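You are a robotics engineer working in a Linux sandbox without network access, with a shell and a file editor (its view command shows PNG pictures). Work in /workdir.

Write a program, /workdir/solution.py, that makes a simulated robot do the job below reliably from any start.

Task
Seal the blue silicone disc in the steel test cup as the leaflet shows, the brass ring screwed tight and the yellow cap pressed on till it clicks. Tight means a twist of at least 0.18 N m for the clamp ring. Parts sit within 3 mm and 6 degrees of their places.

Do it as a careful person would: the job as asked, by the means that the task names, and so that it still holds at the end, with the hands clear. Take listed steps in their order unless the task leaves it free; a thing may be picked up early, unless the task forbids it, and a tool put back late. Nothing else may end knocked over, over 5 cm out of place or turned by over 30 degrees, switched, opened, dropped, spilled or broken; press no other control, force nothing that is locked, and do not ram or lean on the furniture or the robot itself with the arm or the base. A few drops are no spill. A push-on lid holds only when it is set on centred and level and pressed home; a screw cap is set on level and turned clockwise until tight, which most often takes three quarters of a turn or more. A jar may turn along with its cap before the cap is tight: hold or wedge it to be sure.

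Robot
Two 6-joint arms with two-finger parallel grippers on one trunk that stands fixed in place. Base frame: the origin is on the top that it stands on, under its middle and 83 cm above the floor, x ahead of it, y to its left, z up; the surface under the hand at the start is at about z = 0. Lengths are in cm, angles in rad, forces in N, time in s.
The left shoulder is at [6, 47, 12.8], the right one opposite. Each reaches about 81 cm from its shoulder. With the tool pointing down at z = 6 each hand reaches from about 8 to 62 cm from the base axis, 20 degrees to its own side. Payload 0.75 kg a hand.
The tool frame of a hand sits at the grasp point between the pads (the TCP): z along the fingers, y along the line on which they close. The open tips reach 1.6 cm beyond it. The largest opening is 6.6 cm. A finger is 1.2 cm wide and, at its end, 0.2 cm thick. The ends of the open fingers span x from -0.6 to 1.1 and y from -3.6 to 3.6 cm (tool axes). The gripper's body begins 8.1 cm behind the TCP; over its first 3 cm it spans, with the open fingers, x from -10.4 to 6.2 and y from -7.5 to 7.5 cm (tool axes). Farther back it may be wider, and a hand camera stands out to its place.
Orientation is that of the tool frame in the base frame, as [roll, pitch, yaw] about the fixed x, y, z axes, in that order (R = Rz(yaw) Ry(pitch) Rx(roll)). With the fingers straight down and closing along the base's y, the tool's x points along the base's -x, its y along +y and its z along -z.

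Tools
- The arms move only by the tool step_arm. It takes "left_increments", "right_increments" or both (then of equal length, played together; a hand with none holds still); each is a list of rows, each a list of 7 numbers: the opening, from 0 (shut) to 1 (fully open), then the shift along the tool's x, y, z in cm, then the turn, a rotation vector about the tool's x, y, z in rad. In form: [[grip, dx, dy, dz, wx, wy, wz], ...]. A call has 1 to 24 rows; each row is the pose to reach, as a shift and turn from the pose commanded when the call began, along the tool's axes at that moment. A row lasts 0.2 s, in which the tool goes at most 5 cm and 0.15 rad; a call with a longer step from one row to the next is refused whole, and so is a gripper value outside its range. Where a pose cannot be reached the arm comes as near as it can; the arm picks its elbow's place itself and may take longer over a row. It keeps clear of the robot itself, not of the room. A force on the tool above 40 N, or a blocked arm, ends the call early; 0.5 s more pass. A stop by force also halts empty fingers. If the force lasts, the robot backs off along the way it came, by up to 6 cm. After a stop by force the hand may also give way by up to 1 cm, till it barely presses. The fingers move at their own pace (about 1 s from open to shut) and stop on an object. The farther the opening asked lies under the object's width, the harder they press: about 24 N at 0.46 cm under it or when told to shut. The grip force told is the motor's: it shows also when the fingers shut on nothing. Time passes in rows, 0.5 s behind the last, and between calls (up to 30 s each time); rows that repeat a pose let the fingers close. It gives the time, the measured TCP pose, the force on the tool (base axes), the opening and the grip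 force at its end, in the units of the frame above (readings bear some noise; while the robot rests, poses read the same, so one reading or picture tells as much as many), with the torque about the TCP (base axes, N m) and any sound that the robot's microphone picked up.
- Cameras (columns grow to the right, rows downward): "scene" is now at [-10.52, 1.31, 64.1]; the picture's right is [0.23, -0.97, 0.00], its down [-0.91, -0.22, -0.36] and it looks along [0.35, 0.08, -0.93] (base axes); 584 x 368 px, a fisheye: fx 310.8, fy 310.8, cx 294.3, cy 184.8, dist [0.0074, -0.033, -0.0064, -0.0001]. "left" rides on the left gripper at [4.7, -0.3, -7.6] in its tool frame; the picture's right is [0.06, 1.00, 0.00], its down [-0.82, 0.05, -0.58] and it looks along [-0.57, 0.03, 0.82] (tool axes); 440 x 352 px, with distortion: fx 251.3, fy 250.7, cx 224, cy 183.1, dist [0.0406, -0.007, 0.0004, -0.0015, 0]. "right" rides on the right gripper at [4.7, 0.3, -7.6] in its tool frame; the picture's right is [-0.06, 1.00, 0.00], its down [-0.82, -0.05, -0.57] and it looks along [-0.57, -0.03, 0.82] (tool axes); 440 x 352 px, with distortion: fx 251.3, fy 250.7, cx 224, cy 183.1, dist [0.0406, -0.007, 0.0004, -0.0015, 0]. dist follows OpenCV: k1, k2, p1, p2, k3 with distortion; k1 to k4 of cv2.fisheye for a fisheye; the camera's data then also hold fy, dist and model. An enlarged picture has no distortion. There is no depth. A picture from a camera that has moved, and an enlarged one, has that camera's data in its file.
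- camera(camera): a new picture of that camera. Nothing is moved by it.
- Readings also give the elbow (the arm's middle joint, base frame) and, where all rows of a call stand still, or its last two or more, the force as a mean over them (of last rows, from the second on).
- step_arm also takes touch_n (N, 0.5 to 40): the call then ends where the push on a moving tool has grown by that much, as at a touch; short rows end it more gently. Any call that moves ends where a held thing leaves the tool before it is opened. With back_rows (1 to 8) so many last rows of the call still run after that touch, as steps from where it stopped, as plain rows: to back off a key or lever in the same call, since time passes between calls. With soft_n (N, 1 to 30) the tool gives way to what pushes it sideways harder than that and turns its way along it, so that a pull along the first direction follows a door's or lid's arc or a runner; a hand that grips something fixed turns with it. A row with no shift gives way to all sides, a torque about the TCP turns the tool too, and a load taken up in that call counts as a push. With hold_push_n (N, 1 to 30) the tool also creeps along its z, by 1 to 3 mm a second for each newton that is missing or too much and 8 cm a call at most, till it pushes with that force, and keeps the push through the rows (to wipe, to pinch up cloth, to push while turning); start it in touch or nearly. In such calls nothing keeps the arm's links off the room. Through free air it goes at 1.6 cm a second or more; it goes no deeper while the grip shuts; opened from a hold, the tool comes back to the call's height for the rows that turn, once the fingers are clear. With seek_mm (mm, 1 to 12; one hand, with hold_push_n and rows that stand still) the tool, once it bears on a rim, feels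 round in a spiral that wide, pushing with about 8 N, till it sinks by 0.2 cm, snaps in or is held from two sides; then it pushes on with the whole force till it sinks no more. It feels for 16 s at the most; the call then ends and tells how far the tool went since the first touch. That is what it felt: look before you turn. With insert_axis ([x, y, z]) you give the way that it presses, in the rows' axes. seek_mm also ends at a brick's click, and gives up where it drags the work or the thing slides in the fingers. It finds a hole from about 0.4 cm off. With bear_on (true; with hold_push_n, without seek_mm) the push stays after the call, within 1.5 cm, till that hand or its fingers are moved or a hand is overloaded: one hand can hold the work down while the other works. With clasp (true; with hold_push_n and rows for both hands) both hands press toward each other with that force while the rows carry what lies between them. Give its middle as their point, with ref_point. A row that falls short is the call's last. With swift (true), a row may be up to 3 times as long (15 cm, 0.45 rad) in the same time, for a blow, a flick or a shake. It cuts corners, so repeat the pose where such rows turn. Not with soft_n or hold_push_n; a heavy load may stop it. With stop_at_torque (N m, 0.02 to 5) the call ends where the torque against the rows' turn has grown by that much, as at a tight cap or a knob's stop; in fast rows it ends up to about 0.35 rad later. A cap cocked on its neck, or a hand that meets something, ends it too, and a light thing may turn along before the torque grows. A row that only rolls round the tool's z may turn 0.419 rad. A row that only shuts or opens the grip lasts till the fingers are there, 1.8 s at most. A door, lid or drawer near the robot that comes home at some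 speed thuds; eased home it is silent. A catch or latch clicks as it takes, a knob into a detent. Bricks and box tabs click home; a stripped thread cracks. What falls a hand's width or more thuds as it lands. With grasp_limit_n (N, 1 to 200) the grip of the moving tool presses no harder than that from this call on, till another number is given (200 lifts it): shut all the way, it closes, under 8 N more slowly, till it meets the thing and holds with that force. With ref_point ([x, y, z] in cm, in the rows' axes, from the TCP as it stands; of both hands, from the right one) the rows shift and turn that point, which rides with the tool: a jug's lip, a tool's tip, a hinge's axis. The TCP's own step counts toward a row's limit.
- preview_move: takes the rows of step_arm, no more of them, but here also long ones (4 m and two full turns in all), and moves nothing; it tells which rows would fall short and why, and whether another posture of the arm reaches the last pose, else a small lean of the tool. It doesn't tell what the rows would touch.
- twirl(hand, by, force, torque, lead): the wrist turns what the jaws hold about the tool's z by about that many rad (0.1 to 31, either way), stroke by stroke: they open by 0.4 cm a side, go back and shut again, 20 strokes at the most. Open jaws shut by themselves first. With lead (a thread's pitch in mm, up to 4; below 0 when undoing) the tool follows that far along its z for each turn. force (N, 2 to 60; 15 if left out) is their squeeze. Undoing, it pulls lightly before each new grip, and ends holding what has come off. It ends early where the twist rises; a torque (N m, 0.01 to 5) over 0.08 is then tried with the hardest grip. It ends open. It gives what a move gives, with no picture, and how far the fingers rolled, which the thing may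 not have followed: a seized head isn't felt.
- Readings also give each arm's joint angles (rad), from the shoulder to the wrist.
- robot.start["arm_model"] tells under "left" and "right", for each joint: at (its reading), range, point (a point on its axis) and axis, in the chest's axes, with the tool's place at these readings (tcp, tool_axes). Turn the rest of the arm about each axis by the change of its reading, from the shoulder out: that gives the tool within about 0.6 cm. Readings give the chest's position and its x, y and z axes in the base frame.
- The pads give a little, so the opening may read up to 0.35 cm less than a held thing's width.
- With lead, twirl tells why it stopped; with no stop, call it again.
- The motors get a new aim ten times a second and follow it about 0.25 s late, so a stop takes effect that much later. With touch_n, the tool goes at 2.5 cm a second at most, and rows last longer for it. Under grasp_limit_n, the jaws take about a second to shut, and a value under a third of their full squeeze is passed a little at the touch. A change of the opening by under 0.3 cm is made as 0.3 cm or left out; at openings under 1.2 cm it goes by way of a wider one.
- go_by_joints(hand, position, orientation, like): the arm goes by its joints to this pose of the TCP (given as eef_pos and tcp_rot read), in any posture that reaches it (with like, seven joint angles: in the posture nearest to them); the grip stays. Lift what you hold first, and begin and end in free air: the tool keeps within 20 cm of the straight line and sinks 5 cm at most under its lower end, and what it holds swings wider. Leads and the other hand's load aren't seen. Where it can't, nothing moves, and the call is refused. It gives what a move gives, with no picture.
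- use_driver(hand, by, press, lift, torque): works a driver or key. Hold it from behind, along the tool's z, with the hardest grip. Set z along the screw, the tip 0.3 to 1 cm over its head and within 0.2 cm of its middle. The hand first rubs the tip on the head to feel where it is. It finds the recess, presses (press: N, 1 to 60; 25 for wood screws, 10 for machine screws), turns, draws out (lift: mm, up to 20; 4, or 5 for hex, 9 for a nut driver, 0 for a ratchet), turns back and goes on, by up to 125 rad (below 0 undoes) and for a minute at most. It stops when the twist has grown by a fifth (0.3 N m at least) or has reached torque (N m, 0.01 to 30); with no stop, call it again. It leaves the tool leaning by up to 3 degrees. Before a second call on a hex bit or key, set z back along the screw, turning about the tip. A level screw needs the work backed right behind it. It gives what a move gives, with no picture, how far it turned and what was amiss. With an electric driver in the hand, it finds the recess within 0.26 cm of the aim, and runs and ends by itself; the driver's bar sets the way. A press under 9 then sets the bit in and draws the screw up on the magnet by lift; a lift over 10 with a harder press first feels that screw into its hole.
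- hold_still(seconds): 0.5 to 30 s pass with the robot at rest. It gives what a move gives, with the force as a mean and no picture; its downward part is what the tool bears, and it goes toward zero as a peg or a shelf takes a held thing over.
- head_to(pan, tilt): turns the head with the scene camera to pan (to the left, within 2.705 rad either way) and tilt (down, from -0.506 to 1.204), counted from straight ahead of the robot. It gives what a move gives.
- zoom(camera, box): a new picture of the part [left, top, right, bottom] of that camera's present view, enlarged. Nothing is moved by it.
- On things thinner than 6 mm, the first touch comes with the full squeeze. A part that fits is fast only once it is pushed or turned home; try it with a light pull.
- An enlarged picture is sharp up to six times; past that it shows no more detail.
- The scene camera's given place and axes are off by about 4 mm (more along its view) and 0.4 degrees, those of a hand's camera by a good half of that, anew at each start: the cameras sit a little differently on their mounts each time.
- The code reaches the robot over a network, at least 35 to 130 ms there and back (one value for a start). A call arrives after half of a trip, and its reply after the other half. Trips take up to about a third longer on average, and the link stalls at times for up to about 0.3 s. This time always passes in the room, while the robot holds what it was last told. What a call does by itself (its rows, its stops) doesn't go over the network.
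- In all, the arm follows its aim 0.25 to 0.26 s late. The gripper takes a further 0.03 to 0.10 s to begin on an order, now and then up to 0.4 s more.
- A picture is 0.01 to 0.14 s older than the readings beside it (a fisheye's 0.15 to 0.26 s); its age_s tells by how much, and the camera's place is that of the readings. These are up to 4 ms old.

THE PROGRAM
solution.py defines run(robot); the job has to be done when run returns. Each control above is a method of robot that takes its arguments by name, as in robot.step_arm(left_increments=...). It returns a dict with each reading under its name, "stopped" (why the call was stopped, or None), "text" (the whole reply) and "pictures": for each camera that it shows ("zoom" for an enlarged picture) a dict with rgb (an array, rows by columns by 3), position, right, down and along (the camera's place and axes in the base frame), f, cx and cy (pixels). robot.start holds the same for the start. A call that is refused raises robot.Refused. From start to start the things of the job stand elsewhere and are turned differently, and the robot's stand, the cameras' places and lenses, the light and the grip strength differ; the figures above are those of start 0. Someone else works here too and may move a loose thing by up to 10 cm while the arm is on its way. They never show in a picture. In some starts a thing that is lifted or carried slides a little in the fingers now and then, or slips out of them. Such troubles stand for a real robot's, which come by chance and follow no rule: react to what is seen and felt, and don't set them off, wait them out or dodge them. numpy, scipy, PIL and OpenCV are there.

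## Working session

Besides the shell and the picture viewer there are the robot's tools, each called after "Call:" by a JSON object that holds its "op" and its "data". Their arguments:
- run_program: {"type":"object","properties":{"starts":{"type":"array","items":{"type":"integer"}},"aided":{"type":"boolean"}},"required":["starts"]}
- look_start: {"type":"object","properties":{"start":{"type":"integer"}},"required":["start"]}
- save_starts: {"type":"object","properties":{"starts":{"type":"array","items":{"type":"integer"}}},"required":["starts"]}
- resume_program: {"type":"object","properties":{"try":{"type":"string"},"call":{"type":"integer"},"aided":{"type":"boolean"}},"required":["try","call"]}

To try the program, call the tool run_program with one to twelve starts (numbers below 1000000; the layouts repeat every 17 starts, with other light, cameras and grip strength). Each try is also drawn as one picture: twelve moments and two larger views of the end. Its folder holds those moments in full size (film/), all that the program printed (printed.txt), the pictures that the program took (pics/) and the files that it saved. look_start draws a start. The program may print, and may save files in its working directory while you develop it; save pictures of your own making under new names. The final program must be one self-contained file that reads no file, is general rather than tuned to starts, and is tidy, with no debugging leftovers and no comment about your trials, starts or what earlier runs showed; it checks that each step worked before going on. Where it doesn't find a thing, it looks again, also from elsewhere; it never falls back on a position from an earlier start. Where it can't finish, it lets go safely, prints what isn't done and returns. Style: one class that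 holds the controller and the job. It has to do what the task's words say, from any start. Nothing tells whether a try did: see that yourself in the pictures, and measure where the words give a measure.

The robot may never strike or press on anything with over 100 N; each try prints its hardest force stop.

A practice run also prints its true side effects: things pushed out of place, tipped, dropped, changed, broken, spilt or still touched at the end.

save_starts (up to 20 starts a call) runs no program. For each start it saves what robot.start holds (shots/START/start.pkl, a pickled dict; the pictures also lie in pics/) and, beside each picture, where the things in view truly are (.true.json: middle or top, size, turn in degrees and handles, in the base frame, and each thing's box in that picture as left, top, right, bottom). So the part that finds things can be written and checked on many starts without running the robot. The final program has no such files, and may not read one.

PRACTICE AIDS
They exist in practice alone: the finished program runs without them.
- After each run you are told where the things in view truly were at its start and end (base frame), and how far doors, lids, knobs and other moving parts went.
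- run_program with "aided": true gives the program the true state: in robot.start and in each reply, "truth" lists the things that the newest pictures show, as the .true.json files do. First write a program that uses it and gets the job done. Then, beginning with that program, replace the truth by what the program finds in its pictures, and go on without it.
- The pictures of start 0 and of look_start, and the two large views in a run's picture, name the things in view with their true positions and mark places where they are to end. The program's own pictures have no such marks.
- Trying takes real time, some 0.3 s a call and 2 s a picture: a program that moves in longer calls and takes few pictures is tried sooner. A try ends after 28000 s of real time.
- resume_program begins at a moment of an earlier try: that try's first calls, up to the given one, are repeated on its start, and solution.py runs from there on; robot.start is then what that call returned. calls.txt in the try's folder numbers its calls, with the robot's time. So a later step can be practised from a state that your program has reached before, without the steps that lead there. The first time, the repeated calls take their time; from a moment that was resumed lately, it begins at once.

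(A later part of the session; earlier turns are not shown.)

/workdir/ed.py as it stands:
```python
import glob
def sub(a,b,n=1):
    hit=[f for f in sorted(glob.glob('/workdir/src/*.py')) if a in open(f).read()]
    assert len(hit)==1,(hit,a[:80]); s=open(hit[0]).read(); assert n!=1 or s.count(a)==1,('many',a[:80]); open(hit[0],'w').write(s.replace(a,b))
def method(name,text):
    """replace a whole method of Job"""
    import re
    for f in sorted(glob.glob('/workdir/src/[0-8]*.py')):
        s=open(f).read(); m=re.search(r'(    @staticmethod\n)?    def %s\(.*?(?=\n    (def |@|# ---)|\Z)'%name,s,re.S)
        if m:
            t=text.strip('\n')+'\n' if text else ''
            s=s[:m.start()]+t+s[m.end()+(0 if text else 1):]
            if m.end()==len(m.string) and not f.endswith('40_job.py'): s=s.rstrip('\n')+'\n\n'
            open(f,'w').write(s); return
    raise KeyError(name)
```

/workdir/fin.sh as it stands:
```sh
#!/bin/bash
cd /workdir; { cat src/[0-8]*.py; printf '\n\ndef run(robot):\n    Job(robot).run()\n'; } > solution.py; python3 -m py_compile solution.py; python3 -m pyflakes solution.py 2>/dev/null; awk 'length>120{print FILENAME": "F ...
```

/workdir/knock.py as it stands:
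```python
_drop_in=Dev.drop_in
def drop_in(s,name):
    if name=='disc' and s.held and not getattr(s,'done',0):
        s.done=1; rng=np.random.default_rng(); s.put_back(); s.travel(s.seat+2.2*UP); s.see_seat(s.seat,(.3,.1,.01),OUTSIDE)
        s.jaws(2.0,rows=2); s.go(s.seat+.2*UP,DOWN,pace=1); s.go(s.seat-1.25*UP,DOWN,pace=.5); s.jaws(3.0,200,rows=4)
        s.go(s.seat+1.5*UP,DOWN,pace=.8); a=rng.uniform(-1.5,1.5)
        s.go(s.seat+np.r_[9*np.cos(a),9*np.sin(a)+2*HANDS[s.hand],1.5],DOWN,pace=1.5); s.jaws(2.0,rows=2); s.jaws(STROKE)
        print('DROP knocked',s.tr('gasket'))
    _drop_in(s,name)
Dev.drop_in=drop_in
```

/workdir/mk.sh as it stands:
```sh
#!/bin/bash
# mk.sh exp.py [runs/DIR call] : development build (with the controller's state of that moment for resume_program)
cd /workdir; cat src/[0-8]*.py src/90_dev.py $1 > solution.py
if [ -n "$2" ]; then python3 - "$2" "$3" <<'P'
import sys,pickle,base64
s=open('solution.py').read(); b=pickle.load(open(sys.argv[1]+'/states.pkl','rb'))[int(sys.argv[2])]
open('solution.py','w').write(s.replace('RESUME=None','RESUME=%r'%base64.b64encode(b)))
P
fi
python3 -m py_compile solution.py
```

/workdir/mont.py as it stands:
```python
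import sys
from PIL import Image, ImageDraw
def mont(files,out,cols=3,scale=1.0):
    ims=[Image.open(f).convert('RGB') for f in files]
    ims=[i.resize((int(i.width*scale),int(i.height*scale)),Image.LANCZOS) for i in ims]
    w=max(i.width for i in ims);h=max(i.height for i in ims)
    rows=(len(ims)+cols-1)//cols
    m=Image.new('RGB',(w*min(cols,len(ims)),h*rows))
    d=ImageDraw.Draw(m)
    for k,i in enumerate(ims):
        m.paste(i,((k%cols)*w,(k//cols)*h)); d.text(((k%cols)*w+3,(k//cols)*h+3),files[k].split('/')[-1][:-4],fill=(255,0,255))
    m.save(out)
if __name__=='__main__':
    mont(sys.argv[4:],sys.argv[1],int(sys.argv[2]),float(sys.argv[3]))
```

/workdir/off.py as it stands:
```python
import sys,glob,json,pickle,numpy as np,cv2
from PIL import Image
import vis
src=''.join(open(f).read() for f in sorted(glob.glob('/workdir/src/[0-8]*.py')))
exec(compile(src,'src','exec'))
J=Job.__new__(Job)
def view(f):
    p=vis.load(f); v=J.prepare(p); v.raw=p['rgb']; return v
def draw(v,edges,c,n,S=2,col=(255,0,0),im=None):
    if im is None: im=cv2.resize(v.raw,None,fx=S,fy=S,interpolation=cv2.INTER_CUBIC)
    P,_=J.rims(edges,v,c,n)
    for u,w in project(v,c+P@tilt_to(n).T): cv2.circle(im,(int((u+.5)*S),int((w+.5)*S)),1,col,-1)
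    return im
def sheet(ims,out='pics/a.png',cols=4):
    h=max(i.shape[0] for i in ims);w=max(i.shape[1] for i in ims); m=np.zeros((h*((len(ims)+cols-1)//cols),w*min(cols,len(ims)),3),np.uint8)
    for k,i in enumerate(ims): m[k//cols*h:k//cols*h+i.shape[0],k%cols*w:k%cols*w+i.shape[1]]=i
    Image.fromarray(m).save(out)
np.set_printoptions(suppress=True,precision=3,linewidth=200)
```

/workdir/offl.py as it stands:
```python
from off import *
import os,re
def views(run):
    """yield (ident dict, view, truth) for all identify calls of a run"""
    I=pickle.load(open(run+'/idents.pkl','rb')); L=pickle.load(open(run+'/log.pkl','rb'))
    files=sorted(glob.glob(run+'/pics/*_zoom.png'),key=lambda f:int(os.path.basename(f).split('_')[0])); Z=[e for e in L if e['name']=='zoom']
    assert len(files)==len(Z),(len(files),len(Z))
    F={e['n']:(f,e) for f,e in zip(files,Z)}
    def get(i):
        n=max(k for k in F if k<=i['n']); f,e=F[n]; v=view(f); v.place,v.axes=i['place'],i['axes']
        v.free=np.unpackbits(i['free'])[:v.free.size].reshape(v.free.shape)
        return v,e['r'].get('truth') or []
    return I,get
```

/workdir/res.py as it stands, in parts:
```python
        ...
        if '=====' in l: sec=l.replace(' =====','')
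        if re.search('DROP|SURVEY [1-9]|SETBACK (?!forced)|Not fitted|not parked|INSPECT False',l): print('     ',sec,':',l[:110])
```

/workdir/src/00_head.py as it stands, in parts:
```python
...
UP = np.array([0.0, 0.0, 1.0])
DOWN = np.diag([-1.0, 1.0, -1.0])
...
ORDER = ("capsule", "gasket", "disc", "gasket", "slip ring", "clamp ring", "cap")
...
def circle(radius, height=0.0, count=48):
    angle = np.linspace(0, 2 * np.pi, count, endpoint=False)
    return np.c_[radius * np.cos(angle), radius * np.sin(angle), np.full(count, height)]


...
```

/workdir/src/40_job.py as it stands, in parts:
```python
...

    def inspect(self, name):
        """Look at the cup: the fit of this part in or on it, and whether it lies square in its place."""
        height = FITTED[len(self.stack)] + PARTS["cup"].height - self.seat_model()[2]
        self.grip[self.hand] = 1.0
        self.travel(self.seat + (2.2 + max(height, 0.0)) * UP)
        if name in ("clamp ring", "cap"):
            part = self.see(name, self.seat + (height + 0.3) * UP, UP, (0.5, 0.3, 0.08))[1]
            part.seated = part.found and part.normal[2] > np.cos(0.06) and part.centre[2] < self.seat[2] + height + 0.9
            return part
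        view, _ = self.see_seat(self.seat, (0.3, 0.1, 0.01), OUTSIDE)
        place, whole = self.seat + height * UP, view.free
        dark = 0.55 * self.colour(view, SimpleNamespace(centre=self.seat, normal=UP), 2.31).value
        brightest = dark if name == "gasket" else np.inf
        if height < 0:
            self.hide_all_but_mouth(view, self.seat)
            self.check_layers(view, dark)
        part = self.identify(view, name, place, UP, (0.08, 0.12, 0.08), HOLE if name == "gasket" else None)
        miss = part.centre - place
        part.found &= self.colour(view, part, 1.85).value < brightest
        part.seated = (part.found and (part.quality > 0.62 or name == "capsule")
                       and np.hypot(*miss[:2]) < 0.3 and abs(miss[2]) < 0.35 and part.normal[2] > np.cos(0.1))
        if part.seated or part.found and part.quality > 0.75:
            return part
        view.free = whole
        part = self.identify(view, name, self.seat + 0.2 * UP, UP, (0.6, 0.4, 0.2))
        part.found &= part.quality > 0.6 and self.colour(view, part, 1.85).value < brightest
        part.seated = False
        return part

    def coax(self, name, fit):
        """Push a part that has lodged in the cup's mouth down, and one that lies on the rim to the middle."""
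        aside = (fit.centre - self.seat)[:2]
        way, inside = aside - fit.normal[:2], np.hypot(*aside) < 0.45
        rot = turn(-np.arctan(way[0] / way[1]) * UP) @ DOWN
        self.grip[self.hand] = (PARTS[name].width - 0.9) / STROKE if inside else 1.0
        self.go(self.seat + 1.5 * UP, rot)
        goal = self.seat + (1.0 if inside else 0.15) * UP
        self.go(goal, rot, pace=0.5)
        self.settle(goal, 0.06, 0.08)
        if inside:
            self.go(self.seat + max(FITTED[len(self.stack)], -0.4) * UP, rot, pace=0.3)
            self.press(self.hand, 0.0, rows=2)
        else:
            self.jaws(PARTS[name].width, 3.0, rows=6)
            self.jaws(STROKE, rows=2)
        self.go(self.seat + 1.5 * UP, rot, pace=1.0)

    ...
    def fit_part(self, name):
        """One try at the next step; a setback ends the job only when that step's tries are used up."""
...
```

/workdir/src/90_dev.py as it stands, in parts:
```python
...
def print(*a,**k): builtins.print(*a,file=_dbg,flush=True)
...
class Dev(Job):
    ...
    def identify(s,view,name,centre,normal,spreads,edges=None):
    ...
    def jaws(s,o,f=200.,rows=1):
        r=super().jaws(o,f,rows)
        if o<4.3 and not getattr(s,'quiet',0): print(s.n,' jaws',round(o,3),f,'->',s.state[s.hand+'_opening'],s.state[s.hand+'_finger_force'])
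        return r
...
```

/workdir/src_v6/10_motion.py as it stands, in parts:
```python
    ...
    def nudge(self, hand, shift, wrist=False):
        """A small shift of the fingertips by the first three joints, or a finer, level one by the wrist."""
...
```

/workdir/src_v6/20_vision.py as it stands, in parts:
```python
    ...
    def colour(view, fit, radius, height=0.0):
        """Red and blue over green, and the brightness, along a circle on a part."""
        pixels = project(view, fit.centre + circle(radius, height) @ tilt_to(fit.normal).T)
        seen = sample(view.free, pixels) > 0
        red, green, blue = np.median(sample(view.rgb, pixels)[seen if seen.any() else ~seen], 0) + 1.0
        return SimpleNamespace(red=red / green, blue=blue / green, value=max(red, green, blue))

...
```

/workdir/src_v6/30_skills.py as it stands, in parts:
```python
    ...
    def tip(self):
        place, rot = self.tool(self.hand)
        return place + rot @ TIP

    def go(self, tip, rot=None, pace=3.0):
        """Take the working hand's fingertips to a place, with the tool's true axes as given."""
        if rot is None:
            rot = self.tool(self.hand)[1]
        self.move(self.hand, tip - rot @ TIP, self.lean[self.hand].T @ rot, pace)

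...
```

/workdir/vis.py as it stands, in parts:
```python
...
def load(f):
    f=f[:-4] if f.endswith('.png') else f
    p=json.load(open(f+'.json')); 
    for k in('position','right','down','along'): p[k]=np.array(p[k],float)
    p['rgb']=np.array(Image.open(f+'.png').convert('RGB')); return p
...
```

```bash
cd /workdir && sed -i "s/ if re.search('DROP/ if re.search('DROP/" res.py && python3 res.py 083
```

```text
083_start132 caps:2.0 gask:3.4/3.8 disc:3.6 slip:4.2/4.3 clam:4.6/4.7 cap:5.6/5.7 tw [0.35 0.41] n 475
      57 gasket : SETBACK the gasket is not in the fingers @102
      108 disc : DROP knocked [('flat gasket', [23.5, 21.0, 1.7], -94.0, 0), ('flat gasket', [29.4, 3.8, 0.1], -96.0, 0)]
      108 disc : SETBACK the gasket has come out of the cup @150
      151 gasket : INSPECT False gasket False [-0.59 -0.08  0.63]
083_start136 caps:2.0 gask:3.4/3.8 disc:3.6 slip:4.2/4.3 clam:4.6/4.7 cap:5.6/5.7 tw [0.31 0.32] n 546
      168 disc : SETBACK stopped in row 4 (left hand): the held thing left the tool; the comman @184
      184 disc : SETBACK the disc is not in the fingers @188
      189 disc : INSPECT False disc False [-0.05 -0.   -0.02]
      241 gasket : SETBACK the gasket is not in the fingers @276
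      277 gasket : INSPECT False gasket True [-0.14  0.04  0.16]
      277 gasket : INSPECT False gasket True [-0.57 -0.02  0.61]
      277 gasket : INSPECT False gasket True [-0.04  0.08 -0.39]
      277 gasket : SETBACK the gasket doesn't lie in its place @296
      297 gasket : INSPECT False gasket True [-0.14  0.04  0.17]
      297 gasket : INSPECT False gasket True [-0.56 -0.02  0.57]
      297 gasket : INSPECT False gasket True [-0.14  0.04  0.15]
      297 gasket : SETBACK the gasket doesn't lie in its place @309
      310 gasket : INSPECT False gasket True [-0.05  0.09 -0.38]
      310 gasket : INSPECT False gasket True [-0.58 -0.02  0.62]
      310 gasket : INSPECT False gasket True [-0.13  0.04  0.14]
      310 gasket : SETBACK the gasket doesn't lie in its place @322
      323 gasket : INSPECT False gasket True [-0.58 -0.02  0.61]
      323 gasket : INSPECT False gasket True [-0.58 -0.01  0.62]
      376 clamp ring : SETBACK stopped in row 5 (right hand): the held thing left the tool; the comma @391
      391 clamp ring : SETBACK the clamp ring is not in the fingers @395
      396 clamp ring : INSPECT False clamp ring False [-1.18  0.03  1.68]
083_start138 caps:2.0 gask:3.4/3.8 disc:3.6 slip:4.2/4.3 clam:4.6/4.7 cap:5.6/5.7 tw [0.3  0.41] n 502
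      0 capsule : SETBACK the cup is not where it was seen @8
      156 disc : DROP knocked [('flat gasket', [23.9, 26.6, 1.7], -103.0, 0), ('flat gasket', [23.8, 8.8, 0.1], -105.0, 0)]
      156 disc : SETBACK the gasket has come out of the cup @189
      190 gasket : INSPECT False gasket False [-0.43 -0.02  1.25]
083_start139 caps:2.0 gask:3.4/3.8 disc:3.6 slip:4.2/4.3 clam:4.6/4.7 cap:5.6/5.7 tw [0.21 0.23 0.22 0.27 0.35] n 505
      0 capsule : SETBACK the cup is not where it was seen @8
      119 disc : DROP knocked [('flat gasket', [28.2, -1.8, 0.1], -89.0, 0), ('flat gasket', [30.2, 9.7, 1.7], -88.0, 0)]
      119 disc : SETBACK the gasket has come out of the cup @158
      159 gasket : INSPECT False gasket False [-0.4  -0.03  1.21]
      276 slip ring : SETBACK stopped in row 7 (right hand): the held thing left the tool; the comma @292
      292 slip ring : SETBACK the slip ring is not in the fingers @296
      297 slip ring : INSPECT False slip ring False [-0.01 -0.03 -0.57]
```

```bash
cd /workdir && awk '$1>=268 && $1<=335 || /INSPECT/' runs/083_start136/dbg.txt | grep -E "^(2[6-9]|3[0-3])[0-9] .*gasket" | cut -c1-150 | head -30; python3 - <<'P'
import pickle,numpy as np
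L=pickle.load(open('runs/083_start136/log.pkl','rb')); last=None
for e in L[268:336]:
    T=e['r'].get('truth') or []; cup=[t for t in T if 'cup' in t['name']]
    if not cup: continue
    s=[(t['name'][-4:],(np.array(t['centre'])-cup[0]['centre']+[0,0,2.2]).round(1).tolist(),t['tilt']) for t in T if ('gasket' in t['name'] or 'disc' in t['name']) and t['centre'][2]>3.5]
    if s!=last: print(e['n'],e['name'],e['r'].get('left_opening'),s)
    last=s
P
python3 mont.py /tmp/a.png 5 0.5 $(ls runs/083_start136/v*_gask.jpg | awk -F/ '{n=substr($NF,2,3)+0} n>=274&&n<=336' | head -15)
```

```text
273 388s gasket NO q0.17 s0.88 tool [ 0.28  0.2  -0.28] tilt [-0.3  0.8] at [16.61 -5.65  5.85] d [-0.3   0.19 -0.05]
273 388s gasket OK q0.56 s0.93 tool [0.18 0.06 0.53] tilt [1.2 4.1] at [16.71 -5.78  5.04] d [-0.2   0.05 -0.86]
277 ===== gasket
279 395s gasket OK q0.70 s1.00 tool [0.1  0.17 2.23] tilt [ 3.8 -5.3] at [16.99 -5.75  3.79] d [-0.05  0.09  0.13]
279 395s gasket OK q0.72 s1.00 tool [0.19 0.12 1.7 ] tilt [0.8 2.5] at [16.89 -5.8   4.32] d [-0.14  0.04 -0.04]
281 401s gasket OK q0.72 s1.00 tool [0.14 0.15 2.49] tilt [ 3.5 -5.1] at [16.97 -5.78  3.8 ] d [-0.05  0.08  0.11]
281 401s gasket OK q0.71 s1.00 tool [0.66 0.04 1.5 ] tilt [-10.1   0.7] at [16.44 -5.89  4.79] d [-0.57 -0.02  0.41]
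296 436s gasket OK q0.76 s1.00 tool [-0.08  0.08  2.75] tilt [ 3.7 -5.4] at [16.98 -5.71  3.8 ] d [-0.04  0.08  0.11]
297 ===== gasket
299 438s gasket OK q0.73 s1.00 tool [0.12 0.14 2.53] tilt [ 3.9 -5.3] at [16.97 -5.79  3.81] d [-0.05  0.09  0.14]
299 438s gasket OK q0.73 s1.00 tool [0.21 0.09 2.01] tilt [0.8 2.7] at [16.87 -5.84  4.34] d [-0.14  0.04 -0.03]
301 444s gasket OK q0.73 s1.00 tool [0.2  0.07 2.49] tilt [ 3.6 -5.4] at [16.97 -5.78  3.81] d [-0.05  0.09  0.13]
301 444s gasket OK q0.74 s1.00 tool [ 0.71 -0.04  1.54] tilt [-11.2  -0.1] at [16.46 -5.9   4.75] d [-0.56 -0.02  0.37]
309 468s gasket OK q0.73 s1.00 tool [-0.03 -0.05  2.47] tilt [ 3.8 -5.3] at [16.99 -5.77  3.82] d [-0.05  0.09  0.12]
309 468s gasket OK q0.73 s1.00 tool [ 0.07 -0.09  1.94] tilt [0.7 2.3] at [16.89 -5.82  4.35] d [-0.14  0.04 -0.05]
310 ===== gasket
312 475s gasket OK q0.76 s1.00 tool [0.08 0.17 2.76] tilt [ 3.6 -5.3] at [16.98 -5.77  3.81] d [-0.05  0.09  0.12]
314 477s gasket OK q0.73 s1.00 tool [0.07 0.07 2.58] tilt [ 3.6 -5.2] at [16.99 -5.79  3.8 ] d [-0.05  0.09  0.12]
314 477s gasket OK q0.71 s1.00 tool [ 0.6  -0.04  1.58] tilt [-10.    0.4] at [16.46 -5.9   4.8 ] d [-0.58 -0.02  0.42]
322 501s gasket OK q0.70 s1.00 tool [0.   0.01 2.75] tilt [ 3.6 -5.3] at [16.97 -5.78  3.79] d [-0.04  0.08  0.1 ]
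322 501s gasket OK q0.73 s1.00 tool [ 0.1  -0.03  2.22] tilt [0.3 2.6] at [16.88 -5.82  4.32] d [-0.13  0.04 -0.06]
323 ===== gasket
325 508s gasket OK q0.75 s1.00 tool [ 0.06 -0.04  2.57] tilt [ 3.7 -5.5] at [17.02 -5.76  3.81] d [-0.05  0.09  0.13]
325 508s gasket OK q0.71 s1.00 tool [ 0.59 -0.14  1.58] tilt [-9.9  0.5] at [16.49 -5.87  4.8 ] d [-0.58 -0.02  0.41]
327 513s gasket OK q0.75 s1.00 tool [0.   0.04 2.61] tilt [ 4.  -5.4] at [16.97 -5.78  3.81] d [-0.05  0.09  0.13]
327 513s gasket OK q0.71 s1.00 tool [ 0.54 -0.06  1.62] tilt [-9.8  0.6] at [16.44 -5.89  4.8 ] d [-0.58 -0.01  0.42]
268 step_arm 4.13 [('disc', [0.1, 0.0, 3.6], 0)]
271 step_arm 4.13 [('sket', [2.0, 7.4, 5.7], 1), ('disc', [0.1, 0.0, 3.6], 0)]
272 step_arm 4.1 [('sket', [-0.1, 0.1, 4.1], 10), ('disc', [0.1, 0.0, 3.6], 0)]
333 step_arm 4.21 [('sket', [0.0, 0.0, 4.1], 7), ('disc', [0.1, 0.0, 3.6], 0)]
```

View /tmp/a.png

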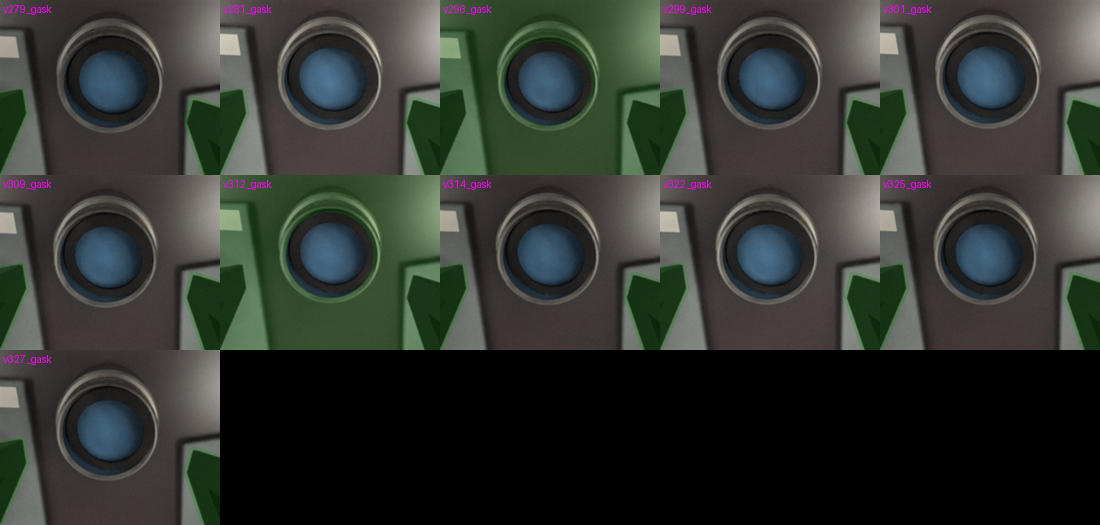

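```bash
cd /workdir && cat > two.py <<'P'
import pickle,glob,numpy as np,collections
from types import SimpleNamespace
rows=[]
for d in sorted(glob.glob('runs/0[5-8]*')):
    try: I=pickle.load(open(d+'/idents.pkl','rb')); L={e['n']:e for e in pickle.load(open(d+'/log.pkl','rb'))}
    except: continue
    for a,b in zip(I,I[1:]):
        if a['n']==b['n'] and a['name']==b['name'] and tuple(b['spreads'])==(.6,.4,.2) and a['n'] in L:
            T=L[a['n']]['r'].get('truth') or []; cup=[t for t in T if 'cup' in t['name']]
            if not cup: continue
            c=np.array(cup[0]['centre']); P=[t for t in T if t['name'].endswith(a['name']) and np.hypot(*(np.array(t['centre'])-c)[:2])<3]
            if not P or not (a['fit'].found or b['fit'].found): continue
            t=max(P,key=lambda t:t['centre'][2]); off=np.hypot(*(np.array(t['centre'])-c)[:2])
            rows.append((d[5:],a['name'][:4],round(off,1),t['centre'][2],t['tilt'],int(a['fit'].found),round(a['fit'].quality,2),int(b['fit'].found),round(b['fit'].quality,2),round(np.hypot(*(b['fit'].centre-b['centre'])[:2]),2)))
seen=collections.Counter()
for r in rows:
    k=r[:5]; seen[k]+=1
    if seen[k]<=2 and not r[0].startswith(('058_start81','059_start85')): print(*r)
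P
python3 two.py | head -70
```

```text
083_start136 gask 0.1 4.1 10 1 0.7 1 0.72 0.15
083_start136 gask 0.1 4.1 10 1 0.72 1 0.71 0.57
```

```bash
cd /workdir && python3 - <<'P'
from ed import *
sub('''        if part.seated or part.found and part.quality > 0.75:
            return part
        view.free = whole
        part = self.identify(view, name, self.seat + 0.2 * UP, UP, (0.6, 0.4, 0.2))
        part.found &= part.quality > 0.6 and self.colour(view, part, 1.85).value < brightest
        part.seated = False
        return part
''','''        if part.seated or part.found and part.quality > 0.75:
            return part
        view.free = whole
        above = self.identify(view, name, self.seat + 0.2 * UP, UP, (0.6, 0.4, 0.2))
        above.found &= above.quality > 0.6 and self.colour(view, above, 1.85).value < brightest
        above.seated = False
        return part if part.found and part.quality > max(above.quality - 0.06, 0.62) else above
''')
P
cat > x10.py <<'P'
def main(j):
    while len(j.stack)<4: j.fit_part(ORDER[len(j.stack)])
    rng=np.random.default_rng(); j.quiet=1
    def G():
        A=j.state.get('truth') or []; c=[t for t in A if 'cup' in t['name']][0]; g=max((t for t in A if 'gasket' in t['name']),key=lambda t:t['centre'][2])
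        return np.r_[np.subtract(g['centre'],c['centre'])[:2],g['centre'][2],min(g['tilt'],180-g['tilt'])]
    j.stack.pop(); out=[]
    for k in range(14):
        j.jaws(2.0,rows=1); j.go(j.seat+.2*UP,DOWN,pace=1); j.go(j.seat-.75*UP,DOWN,pace=.6); j.jaws(3.0,200,rows=3)
        j.go(j.tip()+1.0*UP,pace=.8); o=rng.choice([.15,.2,.25,.35,.6,1.0]); a=rng.uniform(0,6.3)
        j.nudge(j.hand,np.r_[o*np.array([np.cos(a),np.sin(a)])-G()[:2],0],wrist=o<.4); j.jaws(1.0,rows=2); g0=G(); j.go(j.seat+2.2*UP,DOWN,pace=1)
        for r in range(4):
            j.tries=[12]*7
            try: j.drop_in('gasket'); break
            except RuntimeError as e: print('SETBACK',e)
        else: r=9
        g=G(); print('CASE',k,g0,r,g); out.append('%.1f/%.1f:%d%s'%(np.hypot(*g0[:2]),g0[2],r,'' if abs(g[2]-3.8)<.05 else '!'))
        if abs(g[2]-3.8)>.05 and np.hypot(*g[:2])>.5 or len(j.stack)<3: break
    builtins.print(' '.join(out))
P
./mk.sh x10.py
```

```text
(no output)
```

Call:
{"op": "run_program", "data": {"starts": [132,136,138,131], "aided": true}}

```text
start 132: the program ran to its end; ended at 764 s after 445 calls; force stops 0; side effects: none; picture: runs/084_start132/film.png
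truly, at the start (base frame, cm): test cup middle [20.8, 0.0, 2.2], turned 59.0 degrees; desiccant capsule middle [31.0, 20.4, 1.8], turned -94.0 degrees; flat gasket middle [23.5, 21.0, 1.7], turned -94.0 degrees; silicone disc middle [23.0, 13.0, 1.7], turned -94.0 degrees; flat gasket middle [30.4, 12.4, 1.7], turned -94.0 degrees; slip ring middle [23.5, -14.0, 2.0], turned -95.0 degrees; clamp ring middle [28.9, -32.0, 1.2], turned -61.0 degrees; dust cap middle [9.1, -29.7, 0.6], turned -138.0 degrees; parts board middle [26.1, -18.3, 0.9], turned -95.0 degrees; parts board middle [26.2, 16.7, 0.9], turned -94.0 degrees; table sign middle [54.0, 28.0, 5.5], turned -174.0 degrees; sealed pad case middle [32.2, -42.5, 1.6], turned -86.0 degrees; sealed button tin middle [23.5, -42.5, 1.7], turned -97.0 degrees; parts board middle [27.0, -42.5, 0.4], turned -90.0 degrees; leaflet middle [70.4, -8.0, 13.3], turned -103.0 degrees; wiring chart middle [65.0, 42.7, 17.6], turned 180.0 degrees
truly, at the end (base frame, cm): test cup middle [20.3, 1.2, 2.2], turned 62.0 degrees; desiccant capsule middle [20.4, 1.2, 2.0], turned -92.0 degrees; flat gasket middle [20.3, 1.1, 3.8], turned -95.0 degrees; silicone disc middle [20.3, 1.2, 3.6], turned -99.0 degrees; flat gasket middle [20.3, 1.2, 3.4], turned -93.0 degrees; slip ring middle [23.5, -14.0, 2.0], turned -95.0 degrees; clamp ring middle [28.9, -32.0, 1.2], turned -61.0 degrees; dust cap middle [9.1, -29.7, 0.6], turned -138.0 degrees; parts board middle [26.2, 16.7, 0.9], turned -94.0 degrees; parts board middle [26.1, -18.3, 0.9], turned -95.0 degrees; sealed button tin middle [23.5, -42.5, 1.7], turned -97.0 degrees; parts board middle [27.0, -42.5, 0.4], turned -90.0 degrees; sealed pad case middle [32.2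, -42.5, 1.6], turned -86.0 degrees; sixth island drawer middle [8.2, -16.0, -17.1], slid to 0.0 (shut 0.0, open 36.0); table sign middle [54.0, 28.0, 5.5], turned -174.0 degrees
truly, parts that move: sixth island drawer slides from 0 (shut) to 360 (open) mm: 0 at the start, 0 to 0 on the way, 0 at the end
0.1/4.1:0 0.1/3.8:0 0.0/3.8:0 0.2/4.2:0 0.1/4.1:0 0.0/3.8:0 0.2/4.2:0 0.3/4.2:0 0.4/4.3:0 0.1/4.1:0 0.3/4.2:0 0.9/4.4:1 0.4/4.3:2 0.1/3.8:0

start 136: the program ran to its end; ended at 948 s after 506 calls; force stops 0; side effects: none; picture: runs/084_start136/film.png
truly, at the start (base frame, cm): test cup middle [2.5, -23.5, 2.2], turned -140.0 degrees; desiccant capsule middle [29.5, 14.4, 1.8], turned -78.0 degrees; flat gasket middle [22.2, 12.9, 1.7], turned -78.0 degrees; silicone disc middle [23.8, 5.1, 1.7], turned -78.0 degrees; flat gasket middle [31.1, 6.6, 1.7], turned -78.0 degrees; slip ring middle [21.6, -14.4, 2.0], turned -89.0 degrees; clamp ring middle [38.6, -27.2, 1.2], turned -127.0 degrees; dust cap middle [11.1, 6.5, 0.6], turned -108.0 degrees; rubber strip middle [35.0, 60.0, 1.9], turned 180.0 degrees; parts board middle [35.0, 60.5, 0.8], turned 180.0 degrees; strip fixture middle [54.0, 58.8, 3.7], turned 180.0 degrees; wiring chart middle [65.0, 42.7, 17.6], turned 180.0 degrees; table sign middle [54.0, 28.0, 5.5], turned -174.0 degrees; sealed button tin middle [23.5, -42.5, 1.7], turned -97.0 degrees; sealed pad case middle [32.2, -42.5, 1.6], turned -86.0 degrees; parts board middle [27.0, -42.5, 0.4], turned -90.0 degrees
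truly, at the end (base frame, cm): test cup middle [17.9, -4.2, 2.2], turned -150.0 degrees; flat gasket middle [18.1, -5.2, 4.5], turned -91.0 degrees; silicone disc middle [17.9, -4.2, 3.6], turned -84.0 degrees; flat gasket middle [17.9, -4.2, 3.4], turned -83.0 degrees; slip ring middle [21.6, -14.4, 2.0], turned -89.0 degrees; clamp ring middle [38.6, -27.2, 1.2], turned -127.0 degrees; dust cap middle [11.1, 6.5, 0.6], turned -108.0 degrees; parts board middle [24.6, -18.3, 0.9], turned -89.0 degrees; parts board middle [25.9, 9.6, 0.9], turned -78.0 degrees; sealed button tin middle [23.5, -42.5, 1.7], turned -97.0 degrees; parts board middle [27.0, -42.5, 0.4], turned -90.0 degrees; sealed pad case middle [32.2, -42.5, 1.6], turned -86.0 degrees; sixth island drawer middle [8.2, -16.0, -17.1], slid to 0.0 (shut 0.0, open 36.0)
truly, parts that move: sixth island drawer slides from 0 (shut) to 360 (open) mm: 0 at the start, 0 to 0 on the way, 0 at the end
0.6/4.4:1 0.2/4.2:0 1.1/4.5:1 0.1/4.1:1 0.6/4.4:1 0.1/3.8:0 0.5/4.3:2 1.1/4.5:3 0.0/3.8:0 0.0/3.8:0 0.1/3.8:0 1.0/4.5:9!

start 138: the program ran to its end; ended at 856 s after 491 calls; force stops 0; side effects: none; picture: runs/084_start138/film.png
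truly, at the start (base frame, cm): test cup middle [22.3, -0.8, 2.2], turned -104.0 degrees; desiccant capsule middle [31.2, 24.9, 1.8], turned -103.0 degrees; flat gasket middle [23.9, 26.6, 1.7], turned -103.0 degrees; silicone disc middle [22.1, 18.8, 1.7], turned -103.0 degrees; flat gasket middle [29.4, 17.1, 1.7], turned -103.0 degrees; slip ring middle [20.5, -16.6, 2.0], turned -98.0 degrees; clamp ring middle [27.7, -30.7, 1.8], turned 91.0 degrees; dust cap middle [8.0, -9.7, 0.6], turned -115.0 degrees; parts board middle [25.9, 22.0, 0.9], turned -103.0 degrees; parts board middle [22.9, -21.0, 0.9], turned -98.0 degrees; table sign middle [54.0, 28.0, 5.5], turned -174.0 degrees; sealed pad case middle [32.2, -42.5, 1.6], turned -86.0 degrees; sealed button tin middle [23.5, -42.5, 1.7], turned -97.0 degrees; parts board middle [27.0, -42.5, 0.4], turned -90.0 degrees; wiring chart middle [65.0, 42.7, 17.6], turned 180.0 degrees
truly, at the end (base frame, cm): test cup middle [22.1, 0.4, 2.2], turned -97.0 degrees; desiccant capsule middle [22.1, 0.4, 2.0], turned -97.0 degrees; flat gasket middle [22.1, 0.4, 3.8], turned -90.0 degrees; silicone disc middle [22.1, 0.5, 3.6], turned -97.0 degrees; flat gasket middle [22.1, 0.4, 3.4], turned -97.0 degrees; slip ring middle [20.5, -16.6, 2.0], turned -98.0 degrees; clamp ring middle [27.7, -30.7, 1.8], turned 91.0 degrees; dust cap middle [8.0, -9.7, 0.6], turned -115.0 degrees; parts board middle [22.9, -21.0, 0.9], turned -98.0 degrees; parts board middle [25.9, 22.1, 0.9], turned -103.0 degrees; sealed button tin middle [23.5, -42.5, 1.7], turned -97.0 degrees; parts board middle [27.0, -42.5, 0.4], turned -90.0 degrees; sealed pad case middle [32.2, -42.5, 1.6], turned -86.0 degrees; sixth island drawer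 middle [8.2, -16.0, -17.1], slid to 0.0 (shut 0.0, open 36.0); table sign middle [54.0, 28.0, 5.5], turned -174.0 degrees
truly, parts that move: sixth island drawer slides from 0 (shut) to 360 (open) mm: 0 at the start, 0 to 0 on the way, 0 at the end
0.7/4.4:1 0.7/4.4:1 0.1/4.1:0 0.1/3.8:0 0.1/3.8:0 0.1/3.8:0 0.6/4.4:1 0.7/4.4:0 0.2/4.2:0 0.1/3.8:0 0.6/4.4:1 0.3/4.2:0 0.2/4.2:0 0.1/4.2:0

start 131: the program ran to its end; ended at 650 s after 399 calls; force stops 0; side effects: none; picture: runs/084_start131/film.png
truly, at the start (base frame, cm): test cup middle [26.6, -2.7, 2.2], turned -9.0 degrees; desiccant capsule middle [30.9, 19.7, 1.8], turned -89.0 degrees; flat gasket middle [23.4, 19.7, 1.7], turned -89.0 degrees; silicone disc middle [23.4, 11.7, 1.7], turned -89.0 degrees; flat gasket middle [30.9, 11.7, 1.7], turned -89.0 degrees; slip ring middle [18.1, -16.6, 2.0], turned -106.0 degrees; clamp ring middle [27.9, -27.3, 1.8], turned -119.0 degrees; dust cap middle [18.7, -3.8, 0.6], turned -39.0 degrees; parts board middle [26.4, 15.7, 0.9], turned -89.0 degrees; parts board middle [19.9, -21.3, 0.9], turned -106.0 degrees; table sign middle [54.0, 28.0, 5.5], turned -174.0 degrees; sealed button tin middle [23.5, -42.5, 1.7], turned -97.0 degrees; sealed pad case middle [32.2, -42.5, 1.6], turned -86.0 degrees; parts board middle [27.0, -42.5, 0.4], turned -90.0 degrees; leaflet middle [70.4, -1.5, 13.3], turned -92.0 degrees
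truly, at the end (base frame, cm): test cup middle [26.5, -2.2, 2.2], turned -9.0 degrees; desiccant capsule middle [26.5, -2.3, 2.0], turned -93.0 degrees; flat gasket middle [26.5, -2.2, 3.4], turned -31.0 degrees; silicone disc middle [26.5, -2.2, 3.6], turned -90.0 degrees; flat gasket middle [28.0, -2.1, 4.5], turned -76.0 degrees; slip ring middle [18.1, -16.6, 2.0], turned -106.0 degrees; clamp ring middle [27.9, -27.3, 1.8], turned -119.0 degrees; dust cap middle [18.7, -3.8, 0.6], turned -39.0 degrees; parts board middle [26.4, 15.7, 0.9], turned -90.0 degrees; parts board middle [19.9, -21.3, 0.9], turned -106.0 degrees; sealed button tin middle [23.5, -42.5, 1.7], turned -97.0 degrees; parts board middle [27.0, -42.5, 0.4], turned -90.0 degrees; sealed pad case middle [32.2, -42.5, 1.6], turned -86.0 degrees; sixth island drawer middle [8.2, -16.0, -17.1], slid to 0.0 (shut 0.0, open 36.0); table sign middle [54.0, 28.0, 5.5], turned -174.0 degrees; leaflet middle [70.4, -1.5, 13.3], turned -92.0 degrees
truly, parts that move: sixth island drawer slides from 0 (shut) to 360 (open) mm: 0 at the start, 0 to 0 on the way, 0 at the end
0.1/4.1:0 0.0/4.1:0 0.3/4.2:0 0.1/4.1:0 1.1/4.5:1 0.1/4.1:0 1.2/4.5:9!
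```

```bash
cd /workdir && for s in 136 131; do tail -26 runs/084_start$s/dbg.txt | grep -v " cup OK" | sed 's/tool \[[^]]*\]//; s/ at \[[^]]*\]//' | cut -c1-130; echo; done; python3 mont.py /tmp/a.png 4 0.6 $(ls runs/084_start136/v*_gask.jpg | tail -4) $(ls runs/084_start131/v*_gask.jpg | tail -4)
```

```text
CASE 9 [0.  0.  3.8 0. ] 0 [0.  0.  3.8 0. ]
490 912s gasket OK q1.00 s1.00  tilt [-1.2 -0.1] d [-0.03  0.05  0.04]
INSPECT True gasket True [-0.03  0.05 -0.46]
CASE 10 [0.  0.1 3.8 0. ] 0 [0.  0.1 3.8 0. ]
500 927s gasket NO q0.19 s1.00  tilt [-2.5  4.4] d [ 0.   -0.19  0.05]
500 927s gasket OK q0.57 s1.00  tilt [-11.2  -1.3] d [-0.59 -0.01  0.37]
INSPECT False gasket False [-0.59 -0.01  0.57]
SETBACK the gasket doesn't lie in its place
502 934s gasket NO q0.21 s1.00  tilt [-3.7  3.7] d [ 0.05 -0.12  0.1 ]
502 934s gasket OK q0.61 s1.00  tilt [-13.9   0.1] d [-0.64 -0.02  0.79]
INSPECT False gasket False [-0.64 -0.02  0.99]
SETBACK the gasket doesn't lie in its place
504 941s gasket NO q0.18 s1.00  tilt [-2.2  4.9] d [ 0.01 -0.17  0.05]
504 941s gasket OK q0.56 s1.00  tilt [-10.7  -1.6] d [-0.58 -0.02  0.36]
INSPECT False gasket False [-0.58 -0.02  0.56]
SETBACK the gasket doesn't lie in its place
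506 948s gasket NO q0.24 s1.00  tilt [-2.9  8.5] d [ 0.14 -0.23  0.15]
506 948s gasket OK q0.61 s1.00  tilt [-13.6  -0.6] d [-0.63 -0.04  0.78]
INSPECT False gasket False [-0.63 -0.04  0.98]
SETBACK the gasket doesn't lie in its place
CASE 11 [ 0.2 -1.   4.5  9. ] 9 [ 0.2 -1.   4.5  9. ]

CASE 5 [ 0.1  0.1  4.1 10. ] 0 [0.1 0.1 3.8 0. ]
385 606s gasket NO q0.21 s1.00  tilt [-8.6  0.4] d [ 0.2  -0.03  0.22]
385 606s gasket OK q0.82 s1.00  tilt [-0.6  0. ] d [ 1.2  -0.11 -0.08]
INSPECT False gasket True [ 1.2  -0.11  0.12]
393 631s gasket NO q0.16 s1.00  tilt [-7.2  4.3] d [ 0.18 -0.11  0.21]
393 631s gasket OK q0.71 s1.00  tilt [-32.6  -1.5] d [-0.46 -0.02  0.53]
INSPECT False gasket False [-0.46 -0.02  0.73]
SETBACK the gasket doesn't lie in its place
395 637s gasket NO q0.20 s1.00  tilt [-8.1  3.6] d [ 0.18 -0.09  0.22]
395 637s gasket OK q0.64 s1.00  tilt [-11.    0.2] d [-0.61  0.02  0.45]
INSPECT False gasket False [-0.61  0.02  0.65]
SETBACK the gasket doesn't lie in its place
397 643s gasket NO q0.25 s1.00  tilt [-8.4  2.3] d [ 0.2  -0.06  0.23]
397 643s gasket OK q0.64 s1.00  tilt [-8.9 -0.6] d [-0.6  -0.01  0.54]
INSPECT False gasket False [-0.6  -0.01  0.74]
SETBACK the gasket doesn't lie in its place
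399 650s gasket NO q0.17 s1.00  tilt [-7.8  2.5] d [ 0.2  -0.07  0.22]
399 650s gasket OK q0.76 s1.00  tilt [-32.5  -1.1] d [-0.46 -0.02  0.54]
INSPECT False gasket False [-0.46 -0.02  0.74]
SETBACK the gasket doesn't lie in its place
CASE 6 [ 1.2 -0.1  4.5  0. ] 9 [1.5 0.1 4.5 0. ]
```

View /tmp/a.png

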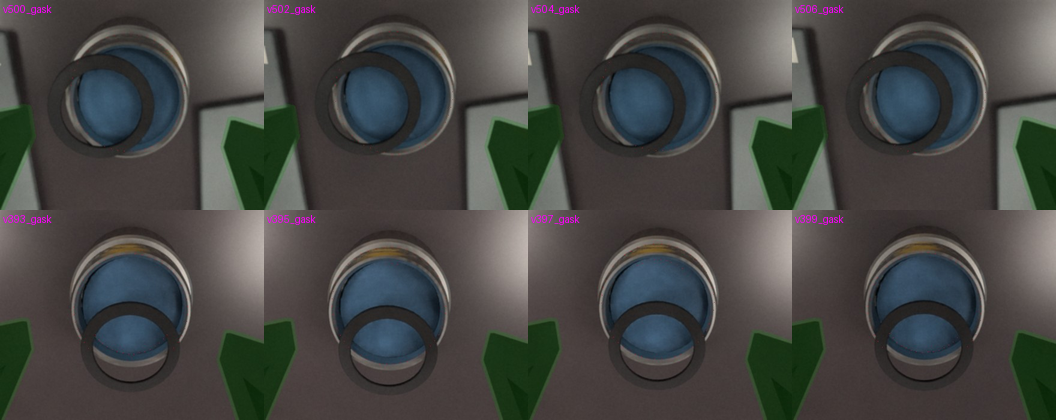

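```bash
cd /workdir && cat > wide.py <<'P'
from offl import *
import time
rows=[]; t0=time.time()
for r in sys.argv[1:]:
  for d in sorted(glob.glob(f'runs/{r}_start*')):
    try: I,get=views(d)
    except Exception as e: continue
    seen=set()
    for b in I:
        if tuple(b['spreads'])!=(.6,.4,.2): continue
        try: v,T=get(b)
        except ValueError: continue
        cup=[t for t in T if 'cup' in t['name']]
        if not cup: continue
        name=b['name']; c=np.array(cup[0]['centre']); P=[t for t in T if t['name'].endswith(name) and np.hypot(*(np.array(t['centre'])-c)[:2])<3 and t['centre'][2]>3.9]
        true=(np.array(P[0]['centre'])-c)[:2].round(1) if P else None
        key=(name,str(true))
        if key in seen and true is not None: continue
        seen.add(key); seat=b['centre']-.2*UP
        dark=.55*J.colour(v,SimpleNamespace(centre=seat,normal=UP),2.31).value if name=='gasket' else np.inf
        ok=lambda f:f.found and f.quality>.6 and J.colour(v,f,1.85).value<dark
        F=[J.identify(v,name,seat+s,UP,(.25,.15,.06)) for s in circle(1.1,.2,6)]
        F=[f for f in F if ok(f)]; f=max(F,key=lambda f:f.quality) if F else None; w=b['fit']
        show=lambda f:'-' if f is None else '%s q%.2f'%((f.centre-seat)[:2].round(1),f.quality)
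        rows.append((true is None,f is not None))
        if f is not None or true is not None and np.hypot(*true)>.45: print(d[5:],b['n'],name[:4],'true',true,'wide',show(w if ok(w) else None),'ring',show(f))
print('absent',sum(a for a,b in rows),'false',sum(a and b for a,b in rows),'s/view',(time.time()-t0)/len(rows))
P
timeout 560 python3 wide.py 084 083 074 069 059 | cut -c1-130
```

```text
084_start131 338 gask true [0.8 0.7] wide [0.8 0.7] q0.83 ring [0.8 0.7] q0.83
084_start131 385 gask true [ 1.2 -0.1] wide [ 1.2 -0.1] q0.82 ring [ 1.2 -0.1] q0.82
084_start131 393 gask true [1.5 0.1] wide - ring [1.5 0.1] q0.82
084_start132 313 gask true [ 0.2 -0.3] wide [ 0.2 -0.2] q0.77 ring [ 0.2 -0.3] q0.69
084_start132 377 gask true [-0.5  0.7] wide [-0.5  0.6] q0.74 ring -
084_start132 405 gask true [0.1 0.4] wide [0.  0.4] q0.84 ring [0.  0.4] q0.81
084_start132 414 gask true [0.1 0.7] wide - ring -
084_start136 198 gask true [0.6 0.1] wide [0.6 0.2] q0.84 ring -
084_start136 250 gask true [0.2 1.1] wide [0.2 1.1] q0.79 ring [0.2 1.1] q0.80
084_start136 323 gask true [0.6 0. ] wide [0.6 0. ] q0.88 ring -
084_start136 367 gask true [-0.3 -0.4] wide [-0.2 -0.4] q0.76 ring -
084_start136 416 gask true [-1.1 -0.3] wide [-1.1 -0.3] q0.90 ring [-1.1 -0.3] q0.87
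084_start136 436 gask true [-1.  -0.2] wide [-0.9 -0.2] q0.75 ring -
084_start136 500 gask true [ 0.2 -1. ] wide - ring [ 0.2 -1. ] q0.86
084_start138 200 gask true [-0.3  0.6] wide [-0.3  0.7] q0.76 ring -
084_start138 236 gask true [-0.5  0.5] wide [-0.5  0.5] q0.73 ring -
084_start138 319 gask true [-0.5  0.3] wide [-0.5  0.3] q0.71 ring -
084_start138 355 gask true [ 0.3 -0.6] wide [ 0.3 -0.6] q0.79 ring -
084_start138 403 gask true [-0.2  0.6] wide [-0.2  0.6] q0.77 ring -
absent 38 false 0 s/view 1.8559161407360132
```

```bash
cd /workdir && python3 - <<'P'
from ed import *
sub('''        above = self.identify(view, name, self.seat + 0.2 * UP, UP, (0.6, 0.4, 0.2))
        above.found &= above.quality > 0.6 and self.colour(view, above, 1.85).value < brightest
        above.seated = False
        return part if part.found and part.quality > max(above.quality - 0.06, 0.62) else above
''','''        above = self.find_on_rim(view, name, brightest)
        return part if part.found and part.quality > max(above.found * above.quality - 0.06, 0.62) else above
''')
sub('''    def inspect(self, name):
        """Look at the cup''','''    def find_on_rim(self, view, name, brightest):
        """The fit of a part that lies askew in the cup's mouth or on its rim."""
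        guesses = [(0.2 * UP, (0.6, 0.4, 0.2))] + [(shift, (0.25, 0.15, 0.06)) for shift in circle(1.1, 0.2, 6)]
        fits = [self.identify(view, name, self.seat + shift, UP, spreads) for shift, spreads in guesses]
        for fit in fits:
            fit.found &= fit.quality > 0.6 and self.colour(view, fit, 1.85).value < brightest
            fit.seated = False
        return max(fits, key=lambda fit: (fit.found, fit.quality))

    def inspect(self, name):
        """Look at the cup''')
sub('''        self.go(self.seat + 1.5 * UP, rot)
        goal = self.seat + (1.0 if inside else 0.15) * UP
        self.go(goal, rot, pace=0.5)
''','''        goal = self.seat + (1.0 if inside else 0.15) * UP
        clear = np.r_[0.0 * aside if inside else 0.5 * aside, 0.0]
        self.go(self.seat + clear + 1.5 * UP, rot)
        self.go(goal + clear, rot, pace=0.5)
''')
P
sed -i 's/rng.choice(\[.15,.2,.25,.35,.6,1.0\])/rng.choice([.2,.35,.6,1.0,1.0,1.4])/; s/range(14)/range(10)/' x10.py; ./fin.sh; ./mk.sh x10.py
```

```text
1243 solution.py
```

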